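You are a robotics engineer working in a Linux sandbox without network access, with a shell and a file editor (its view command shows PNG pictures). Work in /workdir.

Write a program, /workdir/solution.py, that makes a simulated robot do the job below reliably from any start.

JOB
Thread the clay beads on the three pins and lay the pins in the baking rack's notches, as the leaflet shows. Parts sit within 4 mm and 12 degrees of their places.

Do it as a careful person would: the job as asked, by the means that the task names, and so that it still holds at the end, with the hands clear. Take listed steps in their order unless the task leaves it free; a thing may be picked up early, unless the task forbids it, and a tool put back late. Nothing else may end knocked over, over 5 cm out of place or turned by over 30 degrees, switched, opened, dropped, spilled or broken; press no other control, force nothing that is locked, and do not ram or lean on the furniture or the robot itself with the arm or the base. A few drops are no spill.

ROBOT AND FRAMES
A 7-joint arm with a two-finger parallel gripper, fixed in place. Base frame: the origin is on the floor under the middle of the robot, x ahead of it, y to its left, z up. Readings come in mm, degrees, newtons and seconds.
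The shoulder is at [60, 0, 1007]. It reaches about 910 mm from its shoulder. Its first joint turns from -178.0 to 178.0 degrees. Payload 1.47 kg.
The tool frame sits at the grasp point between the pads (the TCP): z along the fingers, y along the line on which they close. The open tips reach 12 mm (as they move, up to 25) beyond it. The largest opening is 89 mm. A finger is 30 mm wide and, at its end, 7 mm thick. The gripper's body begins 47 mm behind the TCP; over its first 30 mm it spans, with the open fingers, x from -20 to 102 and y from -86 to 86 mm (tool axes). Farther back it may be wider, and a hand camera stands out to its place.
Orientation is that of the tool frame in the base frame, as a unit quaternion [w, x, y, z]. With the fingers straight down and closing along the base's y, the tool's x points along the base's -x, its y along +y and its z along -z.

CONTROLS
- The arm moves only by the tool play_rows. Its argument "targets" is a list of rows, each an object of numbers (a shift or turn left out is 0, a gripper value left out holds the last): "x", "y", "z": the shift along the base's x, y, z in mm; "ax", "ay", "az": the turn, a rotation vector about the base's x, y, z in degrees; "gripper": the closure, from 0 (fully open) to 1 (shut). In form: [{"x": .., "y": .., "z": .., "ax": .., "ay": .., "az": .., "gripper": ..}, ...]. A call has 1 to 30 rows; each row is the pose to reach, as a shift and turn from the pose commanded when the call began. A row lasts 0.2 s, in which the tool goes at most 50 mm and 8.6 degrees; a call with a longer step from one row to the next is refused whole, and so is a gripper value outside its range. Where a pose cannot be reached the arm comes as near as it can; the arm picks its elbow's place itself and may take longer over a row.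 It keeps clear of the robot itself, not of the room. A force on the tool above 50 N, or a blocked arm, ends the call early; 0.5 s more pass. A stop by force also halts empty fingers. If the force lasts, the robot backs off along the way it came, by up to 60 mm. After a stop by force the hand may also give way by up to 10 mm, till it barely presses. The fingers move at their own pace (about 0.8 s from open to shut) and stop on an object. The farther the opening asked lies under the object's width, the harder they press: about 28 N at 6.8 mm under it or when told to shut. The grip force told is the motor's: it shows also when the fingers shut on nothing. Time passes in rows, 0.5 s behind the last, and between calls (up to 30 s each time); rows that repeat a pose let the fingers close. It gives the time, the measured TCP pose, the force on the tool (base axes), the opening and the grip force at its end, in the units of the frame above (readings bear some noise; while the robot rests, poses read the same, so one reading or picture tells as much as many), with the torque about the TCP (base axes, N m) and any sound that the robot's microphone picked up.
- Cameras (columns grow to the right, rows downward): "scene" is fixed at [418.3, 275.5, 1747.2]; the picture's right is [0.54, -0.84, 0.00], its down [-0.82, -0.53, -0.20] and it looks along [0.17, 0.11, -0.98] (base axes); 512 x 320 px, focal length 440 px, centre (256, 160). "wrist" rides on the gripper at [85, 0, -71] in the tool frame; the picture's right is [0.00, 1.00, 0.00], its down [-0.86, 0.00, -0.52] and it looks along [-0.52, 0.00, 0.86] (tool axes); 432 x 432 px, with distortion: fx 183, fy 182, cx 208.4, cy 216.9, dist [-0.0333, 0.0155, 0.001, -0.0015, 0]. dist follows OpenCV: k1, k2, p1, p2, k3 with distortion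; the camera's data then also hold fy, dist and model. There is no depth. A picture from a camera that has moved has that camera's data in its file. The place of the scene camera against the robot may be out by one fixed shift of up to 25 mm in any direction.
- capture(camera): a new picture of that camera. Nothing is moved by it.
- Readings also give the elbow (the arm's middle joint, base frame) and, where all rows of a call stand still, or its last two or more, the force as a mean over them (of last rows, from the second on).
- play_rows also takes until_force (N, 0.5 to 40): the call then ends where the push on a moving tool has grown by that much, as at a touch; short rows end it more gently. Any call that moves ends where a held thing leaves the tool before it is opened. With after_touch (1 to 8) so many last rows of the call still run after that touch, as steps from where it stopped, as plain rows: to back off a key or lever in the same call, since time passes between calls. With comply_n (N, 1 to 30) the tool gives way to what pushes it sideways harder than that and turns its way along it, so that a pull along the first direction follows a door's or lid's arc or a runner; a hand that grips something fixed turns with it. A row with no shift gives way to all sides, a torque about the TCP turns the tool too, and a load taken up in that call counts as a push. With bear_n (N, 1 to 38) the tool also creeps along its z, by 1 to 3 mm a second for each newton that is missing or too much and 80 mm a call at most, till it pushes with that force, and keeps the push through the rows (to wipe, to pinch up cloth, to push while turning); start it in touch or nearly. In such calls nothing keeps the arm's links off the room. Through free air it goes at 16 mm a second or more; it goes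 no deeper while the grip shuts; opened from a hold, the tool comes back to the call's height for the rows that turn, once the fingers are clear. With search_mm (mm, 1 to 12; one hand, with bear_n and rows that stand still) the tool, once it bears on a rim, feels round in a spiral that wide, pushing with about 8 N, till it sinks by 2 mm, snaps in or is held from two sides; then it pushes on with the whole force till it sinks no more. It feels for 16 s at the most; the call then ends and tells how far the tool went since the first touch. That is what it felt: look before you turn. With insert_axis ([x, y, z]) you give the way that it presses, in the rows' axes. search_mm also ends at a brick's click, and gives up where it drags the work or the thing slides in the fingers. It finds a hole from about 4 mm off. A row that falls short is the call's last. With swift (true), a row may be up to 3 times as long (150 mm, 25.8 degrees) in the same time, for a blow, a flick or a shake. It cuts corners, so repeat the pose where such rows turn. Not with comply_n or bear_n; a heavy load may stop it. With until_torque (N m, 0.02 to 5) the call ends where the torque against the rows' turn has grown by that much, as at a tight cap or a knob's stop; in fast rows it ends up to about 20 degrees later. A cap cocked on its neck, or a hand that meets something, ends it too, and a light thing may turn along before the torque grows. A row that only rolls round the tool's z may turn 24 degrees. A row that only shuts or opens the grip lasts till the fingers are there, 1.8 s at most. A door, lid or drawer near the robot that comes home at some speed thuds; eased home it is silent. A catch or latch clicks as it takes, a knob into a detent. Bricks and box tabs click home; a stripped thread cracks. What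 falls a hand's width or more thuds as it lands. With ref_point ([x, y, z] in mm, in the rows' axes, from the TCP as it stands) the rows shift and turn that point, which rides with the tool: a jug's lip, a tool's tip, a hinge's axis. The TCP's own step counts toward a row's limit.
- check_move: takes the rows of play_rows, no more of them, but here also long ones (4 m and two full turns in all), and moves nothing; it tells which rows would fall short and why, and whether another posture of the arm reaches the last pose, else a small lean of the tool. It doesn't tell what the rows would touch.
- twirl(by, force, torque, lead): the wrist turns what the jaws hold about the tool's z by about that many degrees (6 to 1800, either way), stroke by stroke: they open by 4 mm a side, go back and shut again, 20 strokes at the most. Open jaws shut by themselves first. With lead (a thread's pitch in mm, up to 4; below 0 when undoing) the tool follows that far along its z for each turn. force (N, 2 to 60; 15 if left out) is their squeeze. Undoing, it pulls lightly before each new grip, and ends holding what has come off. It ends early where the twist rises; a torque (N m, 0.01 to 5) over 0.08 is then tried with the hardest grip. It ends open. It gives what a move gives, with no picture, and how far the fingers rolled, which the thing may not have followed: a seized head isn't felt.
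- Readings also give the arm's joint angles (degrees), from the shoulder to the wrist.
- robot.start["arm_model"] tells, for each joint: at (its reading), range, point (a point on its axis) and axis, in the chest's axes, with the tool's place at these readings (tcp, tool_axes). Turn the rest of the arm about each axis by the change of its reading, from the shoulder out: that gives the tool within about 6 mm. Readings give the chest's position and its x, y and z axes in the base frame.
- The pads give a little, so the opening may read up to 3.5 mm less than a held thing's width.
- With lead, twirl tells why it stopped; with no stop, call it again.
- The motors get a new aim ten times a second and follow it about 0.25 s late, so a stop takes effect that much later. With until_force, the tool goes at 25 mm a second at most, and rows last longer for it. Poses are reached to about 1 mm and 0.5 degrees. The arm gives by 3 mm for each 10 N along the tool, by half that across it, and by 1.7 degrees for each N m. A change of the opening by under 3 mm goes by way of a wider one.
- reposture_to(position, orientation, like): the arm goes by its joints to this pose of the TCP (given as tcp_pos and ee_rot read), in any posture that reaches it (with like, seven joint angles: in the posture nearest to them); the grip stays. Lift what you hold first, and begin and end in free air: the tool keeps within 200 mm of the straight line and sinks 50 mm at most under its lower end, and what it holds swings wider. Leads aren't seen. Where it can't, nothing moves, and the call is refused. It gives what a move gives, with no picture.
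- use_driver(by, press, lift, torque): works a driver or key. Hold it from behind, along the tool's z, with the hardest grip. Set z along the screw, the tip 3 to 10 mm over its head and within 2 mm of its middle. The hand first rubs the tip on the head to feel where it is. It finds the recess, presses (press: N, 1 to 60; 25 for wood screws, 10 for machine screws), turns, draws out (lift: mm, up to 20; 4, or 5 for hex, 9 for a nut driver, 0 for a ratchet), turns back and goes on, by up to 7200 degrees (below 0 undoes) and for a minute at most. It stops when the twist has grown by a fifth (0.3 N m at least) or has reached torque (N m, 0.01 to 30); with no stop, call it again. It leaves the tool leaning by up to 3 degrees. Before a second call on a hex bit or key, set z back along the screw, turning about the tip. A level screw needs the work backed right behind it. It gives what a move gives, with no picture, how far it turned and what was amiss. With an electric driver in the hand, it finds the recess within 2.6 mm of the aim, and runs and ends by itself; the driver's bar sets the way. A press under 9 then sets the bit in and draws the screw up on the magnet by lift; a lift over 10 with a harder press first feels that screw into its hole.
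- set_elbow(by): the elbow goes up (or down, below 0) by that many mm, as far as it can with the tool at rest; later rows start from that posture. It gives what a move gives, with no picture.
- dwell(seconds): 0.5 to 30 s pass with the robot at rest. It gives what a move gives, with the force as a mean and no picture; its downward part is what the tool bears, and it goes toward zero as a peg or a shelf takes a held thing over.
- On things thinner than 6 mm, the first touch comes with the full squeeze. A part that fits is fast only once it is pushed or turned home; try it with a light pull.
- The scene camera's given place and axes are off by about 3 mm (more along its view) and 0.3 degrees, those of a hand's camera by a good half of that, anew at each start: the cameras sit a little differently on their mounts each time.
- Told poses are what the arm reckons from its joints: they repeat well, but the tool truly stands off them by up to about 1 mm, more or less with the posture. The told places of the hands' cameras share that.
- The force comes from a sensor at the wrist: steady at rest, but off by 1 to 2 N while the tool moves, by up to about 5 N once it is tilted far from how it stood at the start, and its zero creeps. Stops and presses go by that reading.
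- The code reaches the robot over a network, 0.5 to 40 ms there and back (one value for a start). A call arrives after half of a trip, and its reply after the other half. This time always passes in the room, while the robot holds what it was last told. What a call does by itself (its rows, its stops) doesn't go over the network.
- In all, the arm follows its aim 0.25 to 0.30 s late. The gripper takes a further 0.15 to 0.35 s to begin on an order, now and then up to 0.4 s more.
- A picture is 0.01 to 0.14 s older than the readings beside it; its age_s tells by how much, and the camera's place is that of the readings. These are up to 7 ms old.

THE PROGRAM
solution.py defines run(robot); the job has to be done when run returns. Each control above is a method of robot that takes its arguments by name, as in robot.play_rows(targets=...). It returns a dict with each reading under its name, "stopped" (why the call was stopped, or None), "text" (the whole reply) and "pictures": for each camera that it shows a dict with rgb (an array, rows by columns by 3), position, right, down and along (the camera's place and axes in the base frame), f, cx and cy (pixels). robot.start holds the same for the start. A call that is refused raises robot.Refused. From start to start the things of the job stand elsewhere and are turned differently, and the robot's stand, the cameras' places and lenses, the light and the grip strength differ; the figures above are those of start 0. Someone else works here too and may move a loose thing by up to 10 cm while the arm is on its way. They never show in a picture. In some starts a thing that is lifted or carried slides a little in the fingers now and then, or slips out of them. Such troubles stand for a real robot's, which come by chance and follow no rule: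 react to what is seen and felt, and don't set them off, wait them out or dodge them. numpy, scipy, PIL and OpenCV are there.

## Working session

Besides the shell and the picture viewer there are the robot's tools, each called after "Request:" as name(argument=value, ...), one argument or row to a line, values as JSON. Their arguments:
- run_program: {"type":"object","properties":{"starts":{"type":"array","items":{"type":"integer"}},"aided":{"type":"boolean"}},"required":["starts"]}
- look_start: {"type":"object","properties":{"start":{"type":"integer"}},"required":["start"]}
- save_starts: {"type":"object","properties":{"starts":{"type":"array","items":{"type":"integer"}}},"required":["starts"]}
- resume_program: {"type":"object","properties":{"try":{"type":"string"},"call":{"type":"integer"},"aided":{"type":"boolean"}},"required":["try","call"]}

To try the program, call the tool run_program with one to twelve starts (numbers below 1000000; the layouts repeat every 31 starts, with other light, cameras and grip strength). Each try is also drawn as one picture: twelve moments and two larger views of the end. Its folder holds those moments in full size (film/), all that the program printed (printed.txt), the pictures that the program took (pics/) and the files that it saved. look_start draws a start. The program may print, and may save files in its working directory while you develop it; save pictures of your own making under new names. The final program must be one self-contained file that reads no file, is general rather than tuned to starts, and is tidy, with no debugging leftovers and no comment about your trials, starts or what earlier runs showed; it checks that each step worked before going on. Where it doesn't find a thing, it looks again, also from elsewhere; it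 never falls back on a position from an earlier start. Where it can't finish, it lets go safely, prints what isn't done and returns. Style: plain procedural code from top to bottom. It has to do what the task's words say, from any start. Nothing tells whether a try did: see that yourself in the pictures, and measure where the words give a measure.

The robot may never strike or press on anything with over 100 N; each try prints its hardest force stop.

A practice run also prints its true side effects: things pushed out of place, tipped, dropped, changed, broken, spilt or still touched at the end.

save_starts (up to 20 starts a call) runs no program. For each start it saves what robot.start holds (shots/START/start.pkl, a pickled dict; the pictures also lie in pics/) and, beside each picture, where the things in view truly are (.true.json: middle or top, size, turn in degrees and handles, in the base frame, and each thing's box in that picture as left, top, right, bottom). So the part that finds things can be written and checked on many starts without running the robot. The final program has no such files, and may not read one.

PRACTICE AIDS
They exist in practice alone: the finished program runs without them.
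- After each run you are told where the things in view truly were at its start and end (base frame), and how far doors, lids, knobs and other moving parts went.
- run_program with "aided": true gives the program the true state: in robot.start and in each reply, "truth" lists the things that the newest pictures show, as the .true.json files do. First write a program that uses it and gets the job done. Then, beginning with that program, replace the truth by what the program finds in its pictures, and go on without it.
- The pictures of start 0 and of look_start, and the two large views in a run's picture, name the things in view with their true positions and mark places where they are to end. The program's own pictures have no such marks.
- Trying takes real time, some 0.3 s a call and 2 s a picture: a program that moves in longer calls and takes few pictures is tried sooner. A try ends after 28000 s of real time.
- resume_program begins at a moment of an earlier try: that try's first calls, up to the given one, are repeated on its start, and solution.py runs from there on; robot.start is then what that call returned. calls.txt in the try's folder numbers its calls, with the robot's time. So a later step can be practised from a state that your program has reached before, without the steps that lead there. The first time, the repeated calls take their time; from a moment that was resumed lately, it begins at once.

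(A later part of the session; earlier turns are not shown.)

```bash
cd /workdir && cat src/a_head.py src/i_pins.py
```

```text
"""Thread nine clay beads on three pins and lay the pins in the baking rack, as the leaflet shows.

Lengths are in mm, angles in degrees. A tool pose is [x, y, z, azimuth, lean, roll]: the fingers
lean from straight down toward the azimuth, the hand camera rides on the side that the azimuth
points to, and the roll turns all that about the azimuth's line. A thing on the table has a
place [x, y, yaw].
"""
import itertools

import cv2
import numpy as np
from scipy.spatial.transform import Rotation

UP = np.array([0.0, 0.0, 1.0])
TABLE = 740.0
SHOULDER = np.array([60.0, 0.0, 1007.0])
FULL_OPENING = 88.7
FINGER_TIP = 25.0
FINGER_HALF_WIDTH = 15.0
CAMERA_ON_TOOL = np.array([85.0, 0.0, -71.4])
CAMERA_AXES = np.array([[0.0, 1.0, 0.0], [-0.856, 0.0, -0.517], [-0.517, 0.0, 0.856]])
WIDE_BERTH = 22.0
USUAL_SWING = 190.0
WIDE_SWING = 360.0

# A finger as the hand camera sees it: its outline, and clean edges as (start, end, way out).
FINGER_OUTLINE = [(15, 0, 0), (15, 6.5, 0), (13, 11, -15), (13, 11, -37), (17, 14, -43), (17, 14, -49),
                  (13, 27, -57), (13, 70, -68), (-15, 0, -70), (-15, 0, 0)]
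FINGER_EDGES = [((15, 2, -2), (15, 5, -2), (0, 0, 1.0)), ((10, 0.85, -2), (-12, 0.85, -2), (0, -0.8, 0)),
                ((-15, 0.85, -4), (-15, 0.85, -30), (0, -0.8, 0)), ((13, 9.5, -18), (13, 9.5, -35), (0, 0.6, 0))]

# The leaflet's steps in their order: the y of a pair of notches, and the beads from the handle on.
# The rack's x runs from the handles to the tips, its y from the FRONT label back.
LEAFLET = [(50.0, ("orange", "purple", "white")),
           (0.0, ("blue", "yellow", "green")),
           (-50.0, ("red", "white", "red"))]
BEAD_COLOURS = sorted({colour for _, colours in LEAFLET for colour in colours})
PIN_TIP_X = 55.0
HANDLE_XS = (-81.0, -46.0)
BEAD_XS = np.array([-19.5, 2.5, 24.5])
TOLERANCE = 4.0

# The parts. Heights are over the table.
WIRE_RADIUS = 1.75
STANDING_TIP = 146.0
STANDING_COLLAR = 59.0
LYING_AXIS = 34.0
HOLE_YS = (-50.0, 0.0, 50.0)
BEAD_LENGTH = 20.0
MAT_HALF = np.array([155.0, 250.0])
BLOCK_HALF = np.array([30.0, 75.0])
BLOCK_TOP = 28.0
RACK_HALF = np.array([50.0, 85.0])
LABEL_HALF = np.array([30.0, 5.5])
LABEL_Y = -76.0
RACK_FLOOR = 6.0
RACK_WALL_X = 37.0
LEAFLET_HALF_WIDTH = 210.0
LEAFLET_LEAN = 30.0

# The grips. A pin is held by the end of its wire, at a point of the fingers' edge.
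BEAD_OPENING = 38.0
PIN_OPENING = 20.0
RACK_OPENING = 30.0
PIN_HOLD = np.array([-FINGER_HALF_WIDTH, 0.0, 17.0])
PIN_COVER = 13.0
PIN_SHIFT = 1.0
PIN_GRIP_X = PIN_TIP_X - PIN_COVER
LAY_SPARES = (2.0, 2.0, 3.5, 5.0, 3.5, 0.5)

# Colours as (hue, spread of the hue, saturation). White goes by its brightness.
TINTS = {"red": (3, 13, 0.5), "orange": (25, 10, 0.6), "yellow": (45, 11, 0.55), "green": (118, 30, 0.33),
         "blue": (219, 20, 0.5), "purple": (266, 22, 0.38), "wood": (31, 14, 0.4)}

# What the program knows: the arm's state and the things on the table.
arm = {}
world = {}


class GiveUp(Exception):
    """The job cannot be finished."""


class Slipped(GiveUp):
    """The fingers have lost what they held."""


# ---------------------------------------------------------------- geometry

def wrap(angle):
    return (angle + 180.0) % 360.0 - 180.0


def heading(azimuth):
    return np.array([np.cos(np.radians(azimuth)), np.sin(np.radians(azimuth)), 0.0])


def azimuth_of(vector):
    return float(np.degrees(np.arctan2(vector[1], vector[0])))


def outward(point):
    """The azimuth from the shoulder to a point."""
    return azimuth_of(np.asarray(point)[:2] - SHOULDER[:2])


def axes_of(place):
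    return np.column_stack([heading(place[2]), heading(place[2] + 90.0), UP])


def from_place(place, points):
    return np.asarray(points, float) @ axes_of(place).T + [place[0], place[1], TABLE]


def to_place(place, points):
    return (np.asarray(points, float) - [place[0], place[1], TABLE]) @ axes_of(place)


def tool_axes(pose):
    turn = Rotation.from_euler("ZXY", [pose[3], pose[5], -pose[4]], degrees=True)
    return turn.as_matrix() * [1.0, -1.0, -1.0]


def tool_pose(point, on_tool, azimuth, lean, roll=0.0):
    """The pose that brings a point of the tool to a point of the room."""
    pose = np.array([0.0, 0.0, 0.0, azimuth, lean, roll])
    pose[:3] = point - tool_axes(pose) @ on_tool
    return pose


def shifted(pose, shift):
    return pose + np.r_[shift, 0.0, 0.0, 0.0]


def raised(pose, height):
    return shifted(pose, UP * height)


def steps_between(start, goal, step, turn):
    """Poses from start (left out) to goal, at most step and turn apart."""
    change = goal - start
    count = int(max(1, np.ceil(np.linalg.norm(change[:3]) / step),
                    np.ceil((np.linalg.norm(change[3:5]) + abs(change[5])) / turn)))
    return [start + change * (k + 1) / count for k in range(count)]


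def steps_along(path, step, turn):
    return [pose for a, b in zip(path, path[1:]) for pose in steps_between(a, b, step, turn)]



# ---------------------------------------------------------------- handling pins

def sight_rack(robot, notch):
    """Look at a pair of notches from the side of the handles and that of the tips, and note the rack's place."""
    for _ in range(5):
        rack, views = world["rack"], []
        across = wrap(2.0 * (rack[2] + 90.0 - outward(rack))) / 2.0
        for view in views_from(robot, from_place(rack, [(-65.0, notch, 0.0), (55.0, notch, 0.0)]), 185.0, across):
            if has_moved(view, "rack"):
                break
            views.append(view)
        if len(views) == 2:
            world["rack"] = fit_rack(views, rack)[0]
            log("rack", world["rack"], true_error("rack"))  # DEV
            return views
        find(robot, "rack")
    raise GiveUp("the rack cannot be made out")


def along_held_pin(lean, distance):
    """The point in the tool frame that far from the grip along a pin that was taken at this lean."""
    return PIN_HOLD + distance * np.array([-np.sin(np.radians(lean)), 0.0, np.cos(np.radians(lean))])


def wall_shift(last_lean):
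    """How much farther out fingers have to stay that lean over the rack's wall."""
    return 0.15 * max(last_lean, 0.0)


def lay_poses(notch, lean):
    """Poses in which to let go of a pin that was taken at this lean. Some need it to pivot in the fingers."""
    poses, rolls = [], (0, 15, -15, 30, -30)
    for pivot, roll in [*itertools.product((0,), rolls), *itertools.product((10, 20, 30), rolls[:3])]:
        last_lean = lean - 90.0 + pivot
        seat = from_place(world["rack"], [PIN_GRIP_X + wall_shift(last_lean), notch, LYING_AXIS])
        azimuth = outward(seat) + wrap(world["rack"][2] - outward(seat))
        poses.append(tool_pose(seat, PIN_HOLD, azimuth, last_lean, roll))
    return poses


def lay_way(notch, lean, pose, spare=LAY_SPARES[0]):
    """The way down to such a pose: the wire first meets the handle's notch, and the fingers go round the other wall.

    The fingers keep that much spare room from the wall, and close in only at the end.
    """
    far_notch = from_place(world["rack"], [-RACK_WALL_X - 1.5, notch, LYING_AXIS])
    meeting = tool_pose(far_notch, along_held_pin(lean, PIN_GRIP_X + RACK_WALL_X + 1.5), *pose[3:])
    down = [raised(meeting, 45.0), meeting, raised(pose, min(14.0, meeting[2] - pose[2])), pose]
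    out = (spare - wall_shift(pose[4])) * heading(world["rack"][2])
    return [shifted(stop, out) for stop in down] + [pose]


def can_lay(notch, lean, hole):
    shape, boxes = hand_balls(PIN_OPENING), obstacles([hole, "rack"])
    return any(room_on(lay_way(notch, lean, pose), shape, boxes) > 2.0 and posture_for(pose, joint_angles()) is not None
               for pose in lay_poses(notch, lean))


def take_pin(robot, hole, notch):
    """Draw a pin out of the block by the end of its wire. Gives the lean of the hand that holds it, or None."""
    def way_to(pose):
        return [shifted(pose, 25.0 * UP - 50.0 * heading(pose[3])), pose, raised(pose, 75.0)]

    sighted = sight_pin(robot, hole, 45.0)
    if sighted is None:
        raise GiveUp("the hand finds no way to the threaded pin")
    tip = sighted[0]
    leans = [lean for lean in (75.0, 70.0, 65.0) if can_lay(notch, lean, hole)]
    options = sorted(itertools.product(leans, range(-90, 91, 15)), key=lambda o: abs(o[1]) - 4.0 * o[0])
    poses = [tool_pose(tip - PIN_COVER * UP, PIN_HOLD, outward(tip) + aside, lean) for lean, aside in options]
    set_opening(robot, PIN_OPENING)
    pose = reach(robot, poses, way_to, 6.0, but=[hole])
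    if pose is None:
        raise GiveUp("the hand finds no way to take the pin to its notches")
    if not (move(robot, [pose], step=5.0, touch=4.0) and grip(robot, 2.0, 6.0)):
        log("MISSED pin")  # DEV
        set_opening(robot, PIN_OPENING)
        move(robot, way_to(pose)[:1], step=10.0)
        return None
    move(robot, way_to(pose)[2:], step=12.0)
    arm["load"] = balls(along_held_pin(pose[4], 20.0), along_held_pin(pose[4], 116.0), 9.0, 10)
    return pose[4]


def tip_pin(robot, lean):
    """In free air, tip the held pin till it is nearly level, its beads still resting on its collar."""
    azimuth = outward(arm["pose"])
    poses = [np.r_[SHOULDER[:2] + distance * heading(azimuth)[:2], TABLE + height, azimuth, lean - 75.0, 0.0]
             for height in (245.0, 290.0) for distance in (520.0, 460.0, 580.0)]
    if reach(robot, poses, lambda pose: [pose], WIDE_BERTH) is None:
        raise GiveUp("there is no room to turn the pin")


def lay_pin(robot, notch, lean):
    """Lay the held pin in its notches and let go of it."""
    for spare in LAY_SPARES:
        pose = reach(robot, lay_poses(notch, lean), lambda pose: lay_way(notch, lean, pose, spare), 5.0,
                     but=["rack"], opening=PIN_OPENING)
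        if pose is None:
            raise GiveUp("the hand finds no way to the rack's notches")
        if not has_moved(look(robot), "rack"):
            log("over", true_error("baking pin", from_place(world["rack"], [-13 + spare, notch, 79])))  # DEV
            above, *down, seat = [raised(stop, 1.0) for stop in lay_way(notch, lean, pose, spare)]
            move(robot, [raised(above, -20.0)], step=12.0)
            if not move(robot, down, step=3.0, touch=4.0):
                move(robot, down[-1:], step=2.0, touch=5.0)
            log("LAY", arm["pose"][2] - pose[2], pose[4] + 90 - lean, pose[5])  # DEV
            seated = arm["pose"][2] < seat[2] + 5.0 and not has_moved(look(robot), "rack")
            if seated:
                move(robot, [seat], step=1.0, touch=4.0)
                set_opening(robot, PIN_OPENING)
                world["laid"].append(notch)
            move(robot, [raised(down[-1], 20.0), above], step=12.0)
            if seated:
                return
        sight_rack(robot, notch)
    raise GiveUp("the pin does not go down into its notches")


def move_pin(robot, hole, notch):
    """Take a threaded pin from the block to the rack."""
    colours = world["standing"][hole]
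    for _ in range(6):
        sight_rack(robot, notch)
        try:
            lean = take_pin(robot, hole, notch)
            if lean is not None:
                del world["standing"][hole]
                tip_pin(robot, lean)
                lay_pin(robot, notch, lean)
                return
        except Slipped:
            print("The pin slipped out of the fingers.")
            log("SLIPPED pin", arm["reading"]["text"][:300])  # DEV
            world["standing"][hole] = colours
        set_opening(robot, BEAD_OPENING)
    raise GiveUp("the fingers get no hold of the pin")


def measure_pin(robot, notch, colours):
    """How far a laid pin and its beads lie off their places along the rack, or None if they do not show there."""
    views = sight_rack(robot, notch)
    fits = [laid_beads(view, notch, colours) for view in views]
    shift, clearness = laid_handle(views[0], notch)
    log("laid", notch, shift, float(clearness), *[np.r_[xs, 10 * c] for xs, c in fits], true_laid(notch))  # DEV
    clear = sorted((xs for xs, score in fits if score > 0.4), key=np.ptp)
    if not clear:
        return None
    xs = np.mean([xs for xs in clear if np.abs(xs - clear[0]).max() < 3.5], axis=0)
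    return (shift if clearness > 0.45 else xs[0] + 22.0), xs - BEAD_XS


def slide(robot, notch, x, width, change):
    """Grip a laid pin or its beads from above, at x, and shift that along the rack. Tells whether it was in reach."""
    point, along = from_place(world["rack"], [x, notch, LYING_AXIS]), change * heading(world["rack"][2])
    asides = sorted((wrap(world["rack"][2] + flip - outward(point)) for flip in (0.0, 180.0)), key=abs)
    poses = [tool_pose(point, np.array([0.0, 0.0, 19.0]), outward(point) + aside, lean, roll)
             for lean in (0, 10, -10) for roll in (0, 10, -10, 20, -20) for aside in asides]
    pose = reach(robot, poses, lambda pose: [raised(pose, 40.0), pose, shifted(pose, along)], 5.0, but=["rack"])
    log("SLIDE", x, width, change)  # DEV
    if pose is not None and not has_moved(look(robot), "rack"):
        if move(robot, [pose], step=5.0, touch=4.0):
            set_opening(robot, width - 3.5)
            move(robot, [shifted(pose, along)], step=1.0, touch=6.0)
            set_opening(robot, RACK_OPENING)
        move(robot, [np.r_[arm["pose"][:2], raised(pose, 40.0)[2:]]], step=12.0)
    return pose is not None


def settle_pin(robot, notch, colours):
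    """Shift a laid pin and its beads to where the leaflet shows them, and note whether all are seen to be there."""
    world["settled"].discard(notch)
    set_opening(robot, RACK_OPENING)
    for tries_left in range(5, -1, -1):
        found = measure_pin(robot, notch, colours)
        if found is None:
            found = measure_pin(robot, notch, colours)
        if found is None:
            raise GiveUp("a laid pin does not show in its notches")
        shift, misses = found
        errors = misses - shift / 2.0
        # The two beads at the tip are gripped as one unless they lie apart.
        outer = [1, 2] if errors[2] < errors[1] else [1 + np.argmax(np.abs(errors[1:]))]
        first, error = errors[0], errors[outer].mean()
        if tries_left == 0:
            break
        if not -0.5 < shift < 2.6:
            change = PIN_SHIFT - shift
            grips = ((np.mean(HANDLE_XS) - 1.0 + shift, 12.0), (57.5 - min(change, 0.0), 2.0 * WIRE_RADIUS))
            shifted_any = any(slide(robot, notch, x, width, change) for x, width in grips)
        elif abs(error) > 1.3:
            middle = min((BEAD_XS + misses)[outer].mean(), 20.5 + min(error, 0.0))
            shifted_any = slide(robot, notch, middle, 20.5, -error)
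        elif first > 2.0 or misses[0] < -2.3:
            shifted_any = slide(robot, notch, max(first, 0.0) - 20.5, 20.5, -first)
        else:
            break
        if not shifted_any:
            break
    if max(abs(shift), np.abs(misses).max()) < TOLERANCE:
        world["settled"].add(notch)


# ---------------------------------------------------------------- the job

def nearest_pin():
    """The hole of the standing pin that is nearest to the arm, so that no other is in the way."""
    return min(world["standing"], key=lambda y: np.linalg.norm(from_place(world["block"], [0, y, 0]) - SHOULDER))


def withdraw(robot):
    """Put down whatever the fingers still hold, and take the hand clear of everything."""
    try:
        if arm["load"]:
            put_down(robot, PIN_HOLD, -8.0)
        elif arm["held"]:
            put_down(robot, bead_hold(arm["pose"][4]), arm["pose"][4])
        if "leaflet" in world and reach(robot, [rest_pose()], lambda pose: [pose], WIDE_BERTH) is None:
            move(robot, [raised(arm["pose"], 100.0)])
    except (GiveUp, robot.Refused) as trouble:
        print("The hand could not be taken clear:", trouble)


def run(robot):
    read_start(robot)
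    world.clear()
    world.update(beads=[], standing={hole: [] for hole in HOLE_YS}, laid=[], settled=set())
    try:
        survey(robot)
        for notch, colours in LEAFLET:
            hole = nearest_pin()
            for colour in colours:
                add_bead(robot, hole, colour)
            move_pin(robot, hole, notch)
            settle_pin(robot, notch, colours)
        for notch, colours in LEAFLET[:-1]:
            settle_pin(robot, notch, colours)
    except (GiveUp, robot.Refused) as trouble:
        print("Stopped:", trouble)
    withdraw(robot)
    for notch, colours in LEAFLET:
        state = "Done" if notch in world["settled"] else "Not done"
        print(f"{state}: the pin with {', '.join(colours)} in its notches")
```

```bash
cd /workdir && cat src/b_clear.py src/c_move.py
```

```text
# ---------------------------------------------------------------- room to move

def balls(start, end, radius, count):
    return [(*point, radius) for point in np.linspace(start, end, count)]


def hand_balls(opening, load=()):
    """The fingers, the hand, its camera, the wrist and a load as balls in the tool frame."""
    half = opening / 2.0
    hand = []
    for side, x in itertools.product((-1, 1), (-11.5, -4.0, 4.0, 11.5)):
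        hand += balls((x, side * (half + 3.5), 21.5), (x, side * (half + 5.0), 0.0), 4.0, 4)
    for side, x in itertools.product((-1, 1), (-8.0, 8.0)):
        hand += balls((x, side * (half + 8), -8), (x, side * (half + 12), -35), 10.0, 3)
        hand += balls((x, side * (half + 22), -45), (x, side * (52 + half / 2), -75), 11.0, 3)
    hand += balls((0, -38, -66), (0, 38, -66), 22.0, 5)
    hand += balls((0, -28, -95), (0, 28, -95), 30.0, 3)
    hand += balls((0, -18, -130), (0, 18, -130), 38.0, 2)
    hand += balls((-38, 0, -108), (-38, 0, -135), 23.0, 2)
    hand += balls((45, 0, -122), (75, 0, -98), 12.0, 3) + [(93.0, 0.0, -82.0, 24.0)]
    hand += balls((0, 0, -165), (0, 0, -250), 42.0, 3)
    hand += [(*(76.0 * heading(a) - 247.0 * UP), 46.0) for a in range(0, 360, 45)]
    return np.array([*hand, *load])


def box(place, low, high, tilt=0.0):
    """A box, given by two corners in a place's frame, tilted about that frame's y."""
    axes = axes_of(place) @ Rotation.from_euler("y", tilt, degrees=True).as_matrix()
    low, high = np.array(low, float), np.array(high, float)
    return from_place(place, [0, 0, 0]) + axes @ (low + high) / 2.0, axes, (high - low) / 2.0


def room_boxes():
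    """Boxes for the walls, the leaflet and the other kit on the table."""
    mat = world["mat"]
    return [box(mat, (-2000, -900, -800), (2000, -348, 2000)),
            box(mat, (370, -900, -800), (900, 2000, 2000)),
            box(world["leaflet"], (-3, -LEAFLET_HALF_WIDTH - 4, -20), (200, 900, 315), tilt=LEAFLET_LEAN),
            box(mat, (-150, 325, 0), (150, 800, 42))]


def rack_boxes(rack):
    boxes = [box(rack, (*-RACK_HALF, 0), (*RACK_HALF, RACK_FLOOR)), box(rack, (-40, -75, 0), (40, 75, 46))]
    return boxes + [box(rack, (-82, y - 6, 28), (57, y + 6, 40)) for y in world["laid"]]


def block_boxes(block, but=()):
    boxes = [box(block, (*-BLOCK_HALF, 0), (*BLOCK_HALF, BLOCK_TOP))]
    for y, beads in world["standing"].items():
        if y not in but:
            top = STANDING_COLLAR + BEAD_LENGTH * len(beads)
            boxes += [box(block, (-2, y - 2, 0), (2, y + 2, STANDING_TIP)), box(block, (-8, y - 8, 0), (8, y + 8, top))]
    return boxes


def obstacles(but=()):
    """Boxes round all that the hand must not touch, but for the things named."""
    if "block" not in world or "rack" not in world:
        return room_boxes() + [box(world["mat"], (-400, -350, 0), (200, 350, STANDING_TIP))]
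    boxes = room_boxes() + block_boxes(world["block"], but) + ([] if "rack" in but else rack_boxes(world["rack"]))
    for bead in world["beads"]:
        if not any(bead is other for other in but):
            boxes.append(box([*bead["centre"][:2], 0.0], (-9, -9, 0), (9, 9, BEAD_LENGTH)))
    return boxes


def gaps(positions, axes, shape, boxes):
    """For each place of the tool, the least gap between a shape of balls and the boxes or the table."""
    points = np.einsum("kij,bj->kbi", axes, shape[:, :3]) + positions[:, None]
    radii = shape[:, 3]
    gap = (points[..., 2] - TABLE - radii)[:, radii > 10.5].min(1)
    for middle, box_axes, half in boxes:
        outside = np.abs((points - middle) @ box_axes) - half
        distance = np.linalg.norm(np.maximum(outside, 0.0), axis=-1) + np.minimum(outside.max(-1), 0)
        gap = np.minimum(gap, (distance - radii).min(1))
    return gap


def clearance(poses, shape, boxes):
    axes = np.array([tool_axes(pose) for pose in poses])
    return gaps(np.array(poses)[:, :3], axes, shape, boxes).min()


def spare_reach(pose):
    """How much farther the arm could stretch at this pose."""
    along = tool_axes(pose)[:, 2]
    back = pose[:3] - 247.0 * along - SHOULDER
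    depth = back @ along
    return 649.0 - np.hypot(depth, np.linalg.norm(back - depth * along) - 76.0)


def roomy(options, room, wanted):
    """The options with the room wanted, in their order, then the tighter ones, the best first."""
    tight = []
    for option in options:
        gap = room(option)
        if gap >= wanted:
            yield option
        elif gap > 0.0:
            tight.append((gap, option))
    for _, option in sorted(tight, key=lambda entry: -entry[0]):
        yield option



# ---------------------------------------------------------------- the arm's joints

def forward(postures):
    """The tool's positions and axes for rows of joint angles."""
    model = arm["model"]
    count = len(postures)
    positions = np.tile(model["tcp"], (count, 1))
    turns = Rotation.from_matrix(np.tile(model["tool_axes"].T, (count, 1, 1)))
    for k in reversed(range(7)):
        change = np.outer(postures[:, k] - model["at"][k], model["axis"][k])
        turn = Rotation.from_rotvec(change, degrees=True)
        positions = turn.apply(positions - model["point"][k]) + model["point"][k]
        turns = turn * turns
    return positions + arm["reading"]["chest position"], turns


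def steady(joints):
    """The arm cannot hold still where both its shoulder and its wrist are straight."""
    return np.hypot(joints[1], joints[5]) > 14.0


def solve_posture(pose, joints):
    """Joint angles near these that reach a pose with the elbow up, and how awkward they are."""
    low, high = arm["model"]["range"].T + [[8.0], [-8.0]]
    wanted = Rotation.from_matrix(tool_axes(pose)).inv()
    for _ in range(40):
        postures = joints + np.vstack([np.zeros(7), 0.01 * np.eye(7)])
        positions, turns = forward(postures)
        errors = np.hstack([positions - pose[:3], 5.0 * (turns * wanted).as_rotvec(degrees=True),
                            postures * [0.002, 0.0, 0.02, 0.0, 0.002, 0.0, 0.002],
                            0.3 * (postures - np.clip(postures, low, high))])
        slope = (errors[1:] - errors[0]).T / 0.01
        step = np.linalg.solve(slope.T @ slope + 1e-4 * np.eye(7), -slope.T @ errors[0])
        if np.abs(step).max() < 0.1:
            break
        joints = joints + step * min(1.0, 20.0 / np.abs(step).max())
    reached = np.linalg.norm(errors[0, :6]) < 1.0 and np.abs(errors[0, 13:]).max() < 0.9
    return joints, np.linalg.norm(errors[0, 6:]) if reached and steady(joints) and abs(joints[2]) < 60.0 else np.inf


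def posture_for(pose, near):
    """The handiest posture for a pose, for an arm that comes from the posture near, or None."""
    out = outward(pose)
    roll = wrap(out - pose[3])
    seeds = [near] + [np.array([out, 20.0, 0.0, 110.0, twist, bend, np.clip(last, -160.0, 160.0)])
                      for twist, bend, last in ((0.0, 40.0, roll), (0.0, -30.0, roll),
                                                (-70.0 * np.sign(roll), 40.0, roll * 2.0),
                                                (0.0, 40.0, roll - 360.0 * np.sign(roll)))]
    solved = [solve_posture(pose, seed) for seed in seeds]
    costs = [awkward + 0.001 * np.abs(joints - near).max() for joints, awkward in solved]
    return solved[np.argmin(costs)][0] if np.isfinite(min(costs)) else None


def swept(start, goal):
    """The tool's positions and axes while the joints go evenly from one posture to another."""
    positions, turns = forward(np.linspace(start, goal, 3 + int(np.abs(goal - start).sum() / 6.0)))
    return positions, turns.as_matrix()


def stray(positions):
    """How far a way leaves the straight line between its ends."""
    line = np.linspace(positions[0], positions[-1], 30)
    return np.linalg.norm(positions[:, None] - line, axis=-1).min(1).max()


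# ---------------------------------------------------------------- moving

def measured():
    """The tool's position and axes as last read."""
    w, x, y, z = arm["reading"]["ee_rot"]
    return np.array(arm["reading"]["tcp_pos"]), Rotation.from_quat([x, y, z, w]).as_matrix()


def pose_of(position, axes, near_azimuth):
    azimuth, roll, lean = Rotation.from_matrix(axes * [1.0, -1.0, -1.0]).as_euler("ZXY", degrees=True)
    return np.r_[position, near_azimuth + wrap(azimuth - near_azimuth), -lean, roll]


def measured_pose(near_azimuth):
    return pose_of(*measured(), near_azimuth)


def joint_angles():
    return np.array(arm["reading"]["joint angles"])


def arrived(robot, pose):
    """After a call that was to end at a pose: let the arm settle, and tell whether it is there."""
    stopped = arm["reading"]["stopped"]
    if not stopped and np.linalg.norm(measured()[0] - pose[:3]) > 1.5:
        log("settle", measured_pose(pose[3]) - pose)  # DEV
        arm["reading"] = robot.dwell(seconds=1.0)
    miss = measured_pose(pose[3]) - pose
    there = not stopped and np.linalg.norm(miss[:3]) < 5.0 and np.abs(miss[3:]).max() < 3.0
    arm["pose"] = pose + (0.25 if there else 1.0) * miss
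    log("at" if there else "SHORT", pose, miss, np.round(arm["reading"]["joint angles"]), arm["reading"]["contact_force"], arm["reading"]["width"], str(stopped or "")[:60])  # DEV
    if arm["reading"]["width"] < 0.5 * arm["held"]:
        arm.update(held=0.0, load=[])
        raise Slipped("the fingers have lost what they held")
    return there


def rows_for(poses):
    """Rows that take the tool from the commanded pose through these poses."""
    start = arm["pose"]
    rows = []
    for pose in poses:
        turn = Rotation.from_matrix(tool_axes(pose) @ tool_axes(start).T).as_rotvec(degrees=True)
        rows.append(dict(zip(("x", "y", "z", "ax", "ay", "az"),
                             map(float, np.r_[pose[:3] - start[:3], turn]))))
    return rows


def move(robot, path, step=25.0, touch=None):
    """Go in straight lines through the poses of a path. Tells whether the tool got to the end."""
    poses = steps_along([arm["pose"], *path], step, 6.0)
    guard = {} if touch is None else {"until_force": touch}
    for first in range(0, len(poses), 30):
        part = poses[first:first + 30]
        arm["reading"] = robot.play_rows(targets=rows_for(part), **guard)
        if not arrived(robot, part[-1]):
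            return False
    return True


def set_opening(robot, opening):
    """Move the fingers, and tell the opening at which they came to rest."""
    arm.update(held=0.0, load=[])
    closure = float(np.clip(1.0 - opening / FULL_OPENING, 0.0, 1.0))
    arm["reading"] = robot.play_rows(targets=[{"gripper": closure}])
    log("grip", opening, arm["reading"]["width"], arm["reading"]["gripper_force"], arm["reading"]["contact_force"])  # DEV
    return arm["reading"]["width"]


def grip(robot, least, most):
    """Shut the fingers, and tell whether they hold a thing of such a width."""
    width = set_opening(robot, 0.0)
    arm["held"] = width if least < width < most else 0.0
    return arm["held"] > 0.0


def unwound(pose):
    """The same pose, with its azimuth within half a turn of outward."""
    return np.r_[pose[:3], outward(pose) + wrap(pose[3] - outward(pose)), pose[4:]]


def over(pose, height):
    """A pose at least that high over the table, drawn in toward the shoulder if the reach asks for it."""
    via = raised(pose, max(0.0, TABLE + height - pose[2]))
    while spare_reach(via) < 30.0 and np.linalg.norm(via[:2] - SHOULDER[:2]) > 350.0:
        via = shifted(via, -10.0 * heading(outward(via)))
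    return via


def plans(start, joints, goal, last):
    """Lists of stops (pose, posture) from a start to a goal: the direct way, then ever higher ones."""
    yield [(start, joints), (goal, last)]
    for height in (120.0, 180.0, 240.0, 300.0, 360.0):
        ups, downs = [], []
        for vias, pose, near in ((ups, start, joints), (downs, goal, last)):
            via = over(pose, height)
            posture, awkward = solve_posture(via, near)
            if np.isfinite(awkward) and via[2] > pose[2] + 10.0:
                vias.append((via, posture))
        for vias in (downs, ups, ups + downs):
            if vias:
                yield [(start, joints), *vias, (goal, last)]


def leg_room(posture, next_posture, shape, boxes, swing):
    """The room to spare between two postures. Close to either, the room that the hand has there is enough."""
    positions, axes = swept(posture, next_posture)
    if stray(positions) > swing or positions[:, 2].min() < positions[[0, -1], 2].min() - 45.0:
        return -np.inf
    gap = np.minimum(gaps(positions, axes, shape, boxes), positions[:, 2] - FINGER_TIP - TABLE)
    needed = np.full(len(gap), WIDE_BERTH)
    for end in (0, -1):
        away = np.linalg.norm(positions - positions[end], axis=1)
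        needed = np.minimum(needed, gap[end] - 3.0 + 0.1 * away)
    return (gap - needed).min()


def routes(start, joints, goal, shape, boxes, swing):
    """The clear ways from a start to a goal, as lists of stops between which the tool swings out so far at most."""
    def room(stops):
        vias = [clearance([pose], shape, boxes) - WIDE_BERTH for pose, _ in stops[1:-1]]
        return 8.0 + min(vias + [leg_room(a[1], b[1], shape, boxes, swing) for a, b in zip(stops, stops[1:])])

    last = posture_for(goal, joints)
    return roomy([] if last is None else plans(unwound(start), joints, unwound(goal), last), room, 8.0)


def reposture(robot, pose, posture):
    """Ask the arm to go by its joints. Tells whether it took the order."""
    x, y, z, w = Rotation.from_matrix(tool_axes(pose)).as_quat()
    log("leg", np.round(posture))  # DEV
    try:
        arm["reading"] = robot.reposture_to(position=pose[:3].tolist(), like=posture.tolist(),
                                            orientation=[float(v) for v in (w, x, y, z)])
    except robot.Refused as refusal:
        log("REFUSED", pose, str(refusal)[:160])  # DEV
        return False
    return True


def go_by_joints(robot, pose, posture, halvings=3):
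    """Go evenly to a posture. A way is taken in halves if it is refused, or so bent that the arm might pick another."""
    start = joint_angles()
    if stray(swept(start, posture)[0]) < 60.0 and reposture(robot, pose, posture):
        there = arrived(robot, pose)
        if arm["reading"]["stopped"]:
            log("BUMPED")  # DEV
            print("The hand met something on its way.")
            move(robot, [raised(arm["pose"], 80.0)], step=10.0)
        return there
    middle = max((start + share * (posture - start) for share in (0.5, 0.4, 0.6, 0.3, 0.7, 0.2, 0.8)), key=steady)
    if halvings == 0 or not steady(middle):
        return False
    positions, turns = forward(middle[None])
    halfway = pose_of(positions[0], turns.as_matrix()[0], pose[3])
    return go_by_joints(robot, halfway, middle, halvings - 1) and go_by_joints(robot, pose, posture, halvings - 1)


def travel(robot, goal, then=(), swing=USUAL_SWING):
    """Take the hand to a pose from which it can go on through the poses in then. Tells whether it is there."""
    shape = hand_balls(arm["reading"]["width"], arm["load"])
    for attempt in range(3):
        ways = routes(arm["pose"], joint_angles(), goal, shape, obstacles(), swing)
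        stops = next(itertools.islice(ways, attempt, None), None)
        if stops is None or any(np.isinf(solve_posture(pose, stops[-1][1])[1]) for pose in then):
            log("no route", goal, stops is None)  # DEV
            return False
        if all(go_by_joints(robot, pose, posture) for pose, posture in stops[1:]):
            arm["pose"][3] = goal[3] + wrap(arm["pose"][3] - goal[3])
            return True
    return False


def room_on(way, shape, boxes):
    """The least room and reach that the hand has on a way through poses."""
    spare = min(spare_reach(pose) for pose in way) - 5.0
    return spare if spare < 0.0 else min(spare, clearance([way[0], *steps_along(way, 15.0, 10.0)], shape, boxes))


def reach(robot, poses, way_to, wanted, but=(), opening=None):
    """Choose among poses, and go to where the way to the chosen one begins. Gives that pose, or None.

    The first pose is taken whose way has the room wanted from all but the things named: for the
    hand as it is, or for an empty one with the opening given. Only if no route leads to any
    of them may the tool swing wide on its way.
    """
    def got_to(pose, swing):
        first, *then = way_to(pose)
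        return travel(robot, first, then, swing)

    shape = hand_balls(opening) if opening else hand_balls(arm["reading"]["width"], arm["load"])
    boxes, tried = obstacles(but), []
    for pose in itertools.islice(roomy(poses, lambda pose: room_on(way_to(pose), shape, boxes), wanted), 16):
        if got_to(pose, USUAL_SWING):
            log("reached", pose, room_on(way_to(pose), shape, boxes))  # DEV
            return pose
        tried.append(pose)
    log("NO REACH", len(tried))  # DEV
    return next((pose for pose in tried if got_to(pose, WIDE_SWING)), None)


def rest_pose():
    """A pose in free air from which the hand camera sees the whole mat and the leaflet's foot."""
    azimuth = outward(world["mat"])
    return np.r_[SHOULDER[:2] + 470.0 * heading(azimuth)[:2], TABLE + 320.0, azimuth, 30.0, 0.0]


def read_start(robot):
    arm.update(reading=robot.start, held=0.0, load=[])
    arm["pose"] = measured_pose(180.0)
    arm["camera shift"] = np.zeros(3)
    arm["model"] = {key: np.array(robot.start["arm_model"][key], float)
                    for key in ("at", "range", "point", "axis", "tcp", "tool_axes")}


def leave_start(robot):
    """Go to the rest pose: first clear of the wall, then unwinding the wrist and raising the elbow."""
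    rest = rest_pose()
    move(robot, [np.r_[rest[:3], arm["pose"][3:]]], step=40.0)
    unwinding = arm["pose"][3] + arm["reading"]["joint angles"][6]
    move(robot, [np.r_[rest[:3], unwinding + wrap(rest[3] - unwinding), 0.0, 0.0]])
    arm["reading"] = robot.set_elbow(by=300.0)
    arrived(robot, arm["pose"])
    if not travel(robot, rest):
        raise GiveUp("the arm finds no way to the mat")


def go_to_look(robot, point, distance, turn=0.0):
    """Bring the camera about that far over a point, with the point clear of the fingers in its picture."""
    sight = np.array([-0.19, 0.0, 0.98])
    options = sorted(itertools.product(range(-120, 121, 20), (0, 10, 20, 30, -10), (0, 30, 60, 100)),
                     key=lambda o: abs(o[0] - turn) / 3.0 + abs(o[1]) * 1.5 + o[2] * 0.7)
    poses = (tool_pose(point, CAMERA_ON_TOOL + sight * (distance + more), outward(point) + aside, 11.0 + slant)
             for aside, slant, more in options)
    return reach(robot, poses, lambda pose: [pose], 20.0) is not None
```

```bash
cd /workdir && cat src/d_see.py src/e_mat.py
```

```text
# ---------------------------------------------------------------- pictures

def project(view, points):
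    """The columns and rows at which a view shows points."""
    offsets = np.asarray(points, float) - view["position"]
    depth = np.maximum(offsets @ view["along"], 1e-3)
    x = np.clip(offsets @ view["right"] / depth, -2.0, 2.0)
    y = np.clip(offsets @ view["down"] / depth, -2.0, 2.0)
    k1, k2, p1, p2, k3 = view["dist"]
    r2 = x * x + y * y
    radial = 1.0 + r2 * (k1 + r2 * (k2 + r2 * k3))
    columns = view["cx"] + view["f"] * (x * radial + 2.0 * p1 * x * y + p2 * (r2 + 2.0 * x * x))
    rows = view["cy"] + view["fy"] * (y * radial + 2.0 * p2 * x * y + p1 * (r2 + 2.0 * y * y))
    return np.stack([columns, rows], axis=-1)


def sample(image, pixels):
    """An image's values at columns and rows: NaN outside it and where the hand is in the way."""
    flat = pixels.reshape(-1, 2).astype(np.float32)
    padded = np.vstack([flat, np.zeros((-len(flat) % 512, 2), np.float32)]).reshape(-1, 512, 2)
    values = cv2.remap(image, padded, None, cv2.INTER_LINEAR, borderValue=(np.nan,) * 3)
    return values.reshape(-1, *image.shape[2:])[:len(flat)].reshape(pixels.shape[:-1] + image.shape[2:])


def view_of(picture):
    """A camera's data with its picture, as floats."""
    view = {key: np.array(picture[key], float) for key in ("position", "right", "down", "along", "f", "cx", "cy")}
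    view["fy"] = picture.get("fy") or picture["f"]
    view["dist"] = (0.0,) * 5 if picture.get("dist") is None else picture["dist"]
    view["rgb"] = np.asarray(picture["rgb"], np.float32) + 3.0
    return view


def grid(low, high, step):
    """Points that fill a box, given by its corners, as an array with the coordinates last."""
    lines = [np.arange(a, b + 1e-6, s) for a, b, s in zip(low, high, np.broadcast_to(step, len(low)))]
    return np.stack(np.meshgrid(*lines, indexing="ij"), axis=-1)


def climb(score, start, steps, finest):
    """Climb a score from a start, in ever finer steps. Gives the top and its score."""
    best, steps = np.array(start, float), np.array(steps, float)
    around = grid([-1] * len(best), [1] * len(best), 1).reshape(-1, len(best))
    for _ in range(60):
        trials = best + around * steps
        scores = score(trials)
        if scores.max() > scores[len(around) // 2]:
            best = trials[scores.argmax()]
        elif steps[0] > finest:
            steps = steps / 2.0
        else:
            break
    return best, scores.max()


def middle_of_top(points, scores, radius):
    """The weighted middle of the points round the one that scores best."""
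    near = np.linalg.norm(points - points[scores.argmax()], axis=1) < radius
    floor = 0.75 * scores.max() + 0.25 * max(np.median(scores), min(scores.max(), 0.0))
    weights = np.maximum(scores[near] - floor, 0.0) + 1e-9
    return weights @ points[near] / weights.sum()


def placed(places, points):
    """Points of a thing in the base frame, for each of several places."""
    turn = np.radians(places[:, 2, None])
    x, y, z = np.asarray(points, float).T
    return np.stack([places[:, 0, None] + np.cos(turn) * x - np.sin(turn) * y,
                     places[:, 1, None] + np.sin(turn) * x + np.cos(turn) * y,
                     np.broadcast_to(TABLE + z, (len(places), len(z)))], axis=-1)


def tinted(view, colour):
    """How much each pixel of a view has of a colour: 0 to 1, or for white a measure of its brightness."""
    if colour == "white":
        return np.log(view["rgb"].min(-1)) / 0.35
    hue, spread, saturation = TINTS[colour]
    hsv = view["hsv"]
    share = np.minimum(hsv[..., 1] / saturation, 1.0) * np.exp(-(wrap(hsv[..., 0] - hue) / spread) ** 2)
    return np.where(np.isnan(view["rgb"][..., 0]), np.float32(np.nan), share)


def softened(rgb, blur):
    """A picture for judging contrasts: smoothed, with its dark parts lifted, and 1 at its middle brightness."""
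    return cv2.GaussianBlur(np.sqrt(rgb / np.nanmedian(rgb[::8, ::8])), (0, 0), blur)


def hidden(view, points, boxes):
    """Which points lie behind or in one of these boxes, seen from a view."""
    behind = np.zeros(points.shape[:-1], bool)
    for middle, axes, half in boxes:
        start = (view["position"] - middle) @ axes
        sight = (points - view["position"]) @ axes + 1e-9
        cuts = np.stack([(-half - start) / sight, (half - start) / sight])
        enters, leaves = cuts.min(0).max(-1), cuts.max(0).min(-1)
        behind |= (enters < leaves) & (enters < 0.995) & (leaves > 0.0)
    return behind


def best_rectangles(plan, points, half, band, count=1):
    """The places and scores of rectangles that best hold a plan's high values, with low ones round them."""
    step = points[1, 0, 0] - points[0, 0, 0]
    span = step * np.ceil(np.hypot(*(half + band)) / step)
    offsets = grid((-span, -span, 0), (span, span, 0), step)[:, :, 0]
    yaws, scores = np.arange(-90.0, 90.0, 4.0), []
    for yaw in yaws:
        outside = (np.abs(offsets @ axes_of([0, 0, yaw]))[..., :2] - half).max(-1)
        inner, outer = outside < 0.0, (outside >= 0.0) & (outside < band)
        kernel = (inner / inner.sum() - outer / outer.sum()).astype(np.float32)
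        scores.append(cv2.filter2D(plan.astype(np.float32), -1, kernel, borderType=cv2.BORDER_CONSTANT))
    turns, scores, found = np.argmax(scores, axis=0), np.max(scores, axis=0), []
    for _ in range(count):
        top = np.unravel_index(scores.argmax(), scores.shape)
        found.append((np.r_[points[top][:2], yaws[turns[top]]], float(scores[top])))
        scores[np.linalg.norm(points - points[top], axis=-1) < half.max()] = -np.inf
    return found


def pieces(corners, longest):
    """A line through corners, cut into pieces: an array of their two ends."""
    corners = np.array(corners, float)
    cuts = [np.linspace(a, b, 1 + int(np.ceil(np.linalg.norm(b - a) / longest))) for a, b in zip(corners, corners[1:])]
    return np.vstack([np.stack([cut[:-1], cut[1:]], axis=1) for cut in cuts])


def rim(half, height, longest, middle=(0.0, 0.0)):
    """The pieces of a level rectangle."""
    signs = ((-1, -1), (1, -1), (1, 1), (-1, 1), (-1, -1))
    return pieces([(*(middle + np.multiply(half, sign)), height) for sign in signs], longest)


def edge_score(views, place, edges, width, boxes=()):
    """A score for places near this one: the mean contrast across a thing's edges, so many pixels to each side."""
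    shares = np.linspace(0.12, 0.88, 5)[:, None]
    points = edges[:, None, 0] * (1.0 - shares) + edges[:, None, 1] * shares
    probes = []
    for view in views:
        pixels = project(view, from_place(place, points))
        along = pixels[:, -1] - pixels[:, 0]
        length = np.linalg.norm(along, axis=1)
        image = softened(view["rgb"], 0.5 * width)
        clear = np.isfinite(sample(image, pixels)).all((1, 2)) & (length > 3.0)
        clear &= ~hidden(view, from_place(place, points), boxes).any(1)
        if clear.any():
            across = (along[:, ::-1] * [-1, 1])[clear] / length[clear, None]
            probes.append((view, image, points[clear], width * across[:, None]))

    def score(places):
        contrasts = [np.zeros((len(places), 0))]
        for view, image, shown, across in probes:
            pixels = project(view, placed(places, shown.reshape(-1, 3))).reshape(len(places), -1, 5, 2)
            steps = np.nan_to_num(sample(image, pixels + across) - sample(image, pixels - across)).mean(2)
            contrasts.append(np.tanh(np.linalg.norm(steps, axis=-1) / 0.4))
        contrasts = np.hstack(contrasts)
        return contrasts.sum(1) / max(contrasts.shape[1], 0.3 * len(edges))

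    return score


def fit_edges(views, place, edges, boxes_at, widths):
    """Fit a thing's edges, ever finer. Gives its place and how much that stands out from places beside it."""
    for width in widths:
        score = edge_score(views, place, edges, width, boxes_at(place))
        trials = place + grid((-4, -4, -1), (4, 4, 1), 1).reshape(-1, 3) * [width, width, 0.7 * width]
        place, top = climb(score, trials[score(trials).argmax()], np.array([0.5, 0.5, 0.4]) * width, 0.12 * width)
    beside = place + 5.0 * np.array([heading(place[2] + turn) for turn in (45, 135, 225, 315)])
    return place, top - score(beside).mean()


def on_finger(points, opening, side):
    """Points that are given from the middle of a finger's inner tip edge, in the tool frame."""
    tip = np.interp(opening, (20.0, 38.0, 65.0, FULL_OPENING), (24.7, 23.8, 19.5, 12.0))
    return (np.asarray(points, float) + [0.0, opening / 2.0, tip]) * [1.0, side, 1.0]


def hand_view(picture, opening):
    """A view of the hand camera: its colours balanced on the hand's grey body, and the hand blanked."""
    view = view_of(picture)
    view["tool axes"] = axes = np.column_stack([view["right"], view["down"], view["along"]]) @ CAMERA_AXES
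    view["tool"] = position = view["position"] - axes @ CAMERA_ON_TOOL
    view["position"] = view["position"] + axes @ arm["camera shift"]
    body = np.median(view["rgb"][-45:-5, 130:-130], axis=(0, 1))
    view["whole"] = view["rgb"] * (body.mean() / body).astype(np.float32)
    view["hsv"] = cv2.cvtColor(cv2.GaussianBlur(view["whole"], (0, 0), 0.6), cv2.COLOR_RGB2HSV)
    hand = np.zeros(view["rgb"].shape[:2], np.uint8)
    for side in (-1, 1):
        outline = project(view, on_finger(FINGER_OUTLINE, opening, side) @ axes.T + position)
        cv2.fillPoly(hand, [np.round(outline).astype(np.int32)], 1)
    hand[int(project(view, position + axes @ [20.0, 0.0, -39.0])[1]):] = 1
    hand = cv2.dilate(hand, np.ones((7, 7), np.uint8))
    view["rgb"] = np.where(hand[..., None] > 0, np.float32(np.nan), view["whole"])
    return view


def look(robot):
    """A new view of the hand camera, taken once the arm has come to rest."""
    arm["reading"] = robot.dwell(seconds=0.5)
    reply = robot.capture(camera="wrist")
    keep_shot(reply)  # DEV
    return hand_view(reply["pictures"]["wrist"], arm["reading"]["width"])


def camera_shift(views):
    """How far the hand camera sits off its told place, from the open fingers' outline in these views."""
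    view = views[-1]
    image = np.max([other["whole"].mean(-1) for other in views], axis=0)
    image = cv2.GaussianBlur(np.minimum(image, 0.8 * np.median(image)), (0, 0), 0.8)
    edges = [(np.linspace(start, end, 10), out) for start, end, out in FINGER_EDGES]
    inside, outside = (np.vstack([on_finger(points + way * np.array(out), FULL_OPENING, side)
                                  for points, out in edges for side in (-1, 1)]) for way in (-1, 1))

    def score(shifts):
        inner, outer = (sample(image, project(view, (points - shifts[:, None]) @ view["tool axes"].T + view["tool"]))
                        for points in (inside, outside))
        return (outer - inner).sum(1)

    trials = grid((-5, -5, -5), (5, 5, 5), 1.0).reshape(-1, 3)
    return climb(score, trials[score(trials).argmax()], (0.5, 0.5, 0.5), 0.05)[0]


# ---------------------------------------------------------------- finding the mat, the leaflet, the block and the rack

def rough_mat(views):
    """The place of the dark, bluish mat, or None."""
    points = grid((-100, -1000, TABLE), (1100, 1000, TABLE), 8.0)[:, :, 0]
    votes = np.zeros(points.shape[:2])
    for view in views:
        colours = np.log(sample(cv2.blur(view["rgb"], (3, 3)), project(view, points)))
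        colours -= np.nanmedian(colours, axis=(0, 1))
        bluer = colours[..., 2] - colours[..., 0]
        votes += np.where((bluer > 0.1) & (colours[..., 1] < -0.2), 2.0, -1.0 * np.isfinite(bluer))
    place, score = best_rectangles(np.sign(votes), points, MAT_HALF, 40.0)[0]
    place[2] = outward(place) + wrap(2.0 * (place[2] - outward(place))) / 2.0
    log("rough mat", place, score)  # DEV
    return place if score > 0.5 else None


def fit_outline(views, place, points, darker, spans):
    """Fit an outline whose points have a darker side, within ever smaller spans. Gives its place and contrast."""
    images = [np.log(view["rgb"][..., 0]) for view in views]
    for span in spans:
        offsets = grid((-1, -1, -1), (1, 1, 1), (0.1, 0.1, 0.5)).reshape(-1, 3)
        trials = place + offsets * [span, span, min(span / 10.0, 3.0)]
        bright, dark = (placed(trials, points + way * max(span / 8.0, 2.5) * darker) for way in (-1, 1))
        steps = [sample(image, project(view, bright)) - sample(image, project(view, dark))
                 for view, image in zip(views, images)]
        contrasts = np.nansum(np.clip(steps, -0.1, 0.6), axis=(0, 2)) / len(points)
        place = trials[contrasts.argmax()]
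    return place, contrasts.max()


def fit_mat(views, place):
    """The mat's place, from its near edge and its sides."""
    x, y = MAT_HALF
    points = np.vstack([np.linspace((-x, -y, 0), (-x, y, 0), 30), np.linspace((-x, -y, 0), (x, -y, 0), 30),
                        np.linspace((-x, y, 0), (x / 2.0, y, 0), 30)])
    darker = np.repeat([(1, 0, 0), (0, 1, 0), (0, -1, 0)], 30, axis=0)
    return fit_outline(views, place, points, darker, (50.0, 10.0))[0]


def fit_leaflet(views):
    """The place of the middle of the white leaflet's foot. Unseen, it is given plenty of room."""
    y, rise = LEAFLET_HALF_WIDTH, np.array([np.sin(np.radians(LEAFLET_LEAN)), 0.0, np.cos(np.radians(LEAFLET_LEAN))])
    side = np.outer(np.linspace(5.0, 130.0, 20), rise)
    points = np.vstack([np.linspace((0, -y, 0), (0, y, 0), 30), side + (0, -y, 0), side + (0, y, 0)])
    darker = np.repeat([-rise, (0, -1, 0), (0, 1, 0)], (30, 20, 20), axis=0)
    mat = world["mat"]
    guess, nearest = (np.r_[from_place(mat, spot)[:2], mat[2]] for spot in ([130, 20, 0], [70, -40, 0]))
    place, contrast = fit_outline(views, guess, points, darker, (100.0, 30.0, 10.0)) if views else (None, 0.0)
    log("leaflet", place, float(contrast))  # DEV
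    return place if contrast > 0.15 else nearest


def table_points(height, step):
    """A grid over the part of the table where the job's things may be."""
    corners = from_place(world["mat"], grid((-425, -350, height), (370, 325, height), (795, 675, 1)).reshape(-1, 3))
    points = grid(corners.min(0), corners.max(0), step)[:, :, 0]
    return points, (np.abs(to_place(world["mat"], points)[..., :2] - [-27.0, -12.0]) < [398.0, 338.0]).all(-1)


def plan_of(views, colour, height, step):
    """A map of a colour at a height over the table, and its points."""
    points, inside = table_points(height, step)
    shares = np.array([np.where(hidden(view, points, room_boxes()[2:3]), np.nan,
                                sample(tinted(view, colour), project(view, points))) for view in views])
    return np.nansum(shares, axis=0) / np.maximum(np.isfinite(shares).sum(0), 1) * inside, points


def fit_block(views, place):
    edges = np.vstack([rim(BLOCK_HALF, BLOCK_TOP, 20.0), rim(BLOCK_HALF, 0.0, 50.0)])
    return fit_edges(views, place, edges, block_boxes, (2.0, 1.2))


def rough_block(views):
    """The place of the wooden block, up to half a turn, or None."""
    plan, points = plan_of(views, "wood", BLOCK_TOP - 6.0, 4.0)
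    place, score = best_rectangles(plan, points, BLOCK_HALF, 12.0)[0]
    log("rough block", place, score)  # DEV
    return fit_block(views, place)[0] if score > 0.35 else None


def rack_walls(rack):
    walls = [box(rack, (x - 1.2, -75, 0), (x + 1.2, 75, 45)) for x in (-38.5, 38.5)]
    return walls + [box(rack, (-82, y - 10, 24), (36, y + 10, 42)) for y in world["laid"]]


def fit_rack(views, place):
    edges = [rim(RACK_HALF, RACK_FLOOR, 22.0), rim(LABEL_HALF, RACK_FLOOR, 15.0, (0.0, LABEL_Y))]
    between_notches = ((-75, -57.5), (-42.5, -7.5), (7.5, 42.5), (57.5, 75))
    for x in (-40.0, -37.0, 37.0, 40.0):
        edges += [pieces([(x, a, 46), (x, b, 46)], 18.0) for a, b in between_notches]
        edges += [pieces([(x, -75, 46), (x, -75, RACK_FLOOR), (x, 75, RACK_FLOOR), (x, 75, 46)], 50.0)]
    return fit_edges(views, place, np.vstack(edges), rack_walls, (2.0, 1.0))


def rough_rack(views):
    """The place of the rack, which its red label gives away, or None."""
    plan, points = plan_of(views, "red", RACK_FLOOR, 2.5)
    fits = []
    for label, score in best_rectangles(plan, points, LABEL_HALF, 7.0, count=3):
        for yaw in (label[2], label[2] + 180.0) if score > 0.12 else ():
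            fits.append(fit_rack(views, np.r_[label[:2] - LABEL_Y * heading(yaw + 90.0)[:2], yaw]))
            log("rough rack", score, *fits[-1])  # DEV
    place, quality = max(fits, key=lambda fit: fit[1], default=(None, 0.0))
    return place if quality > 0.1 else None
```

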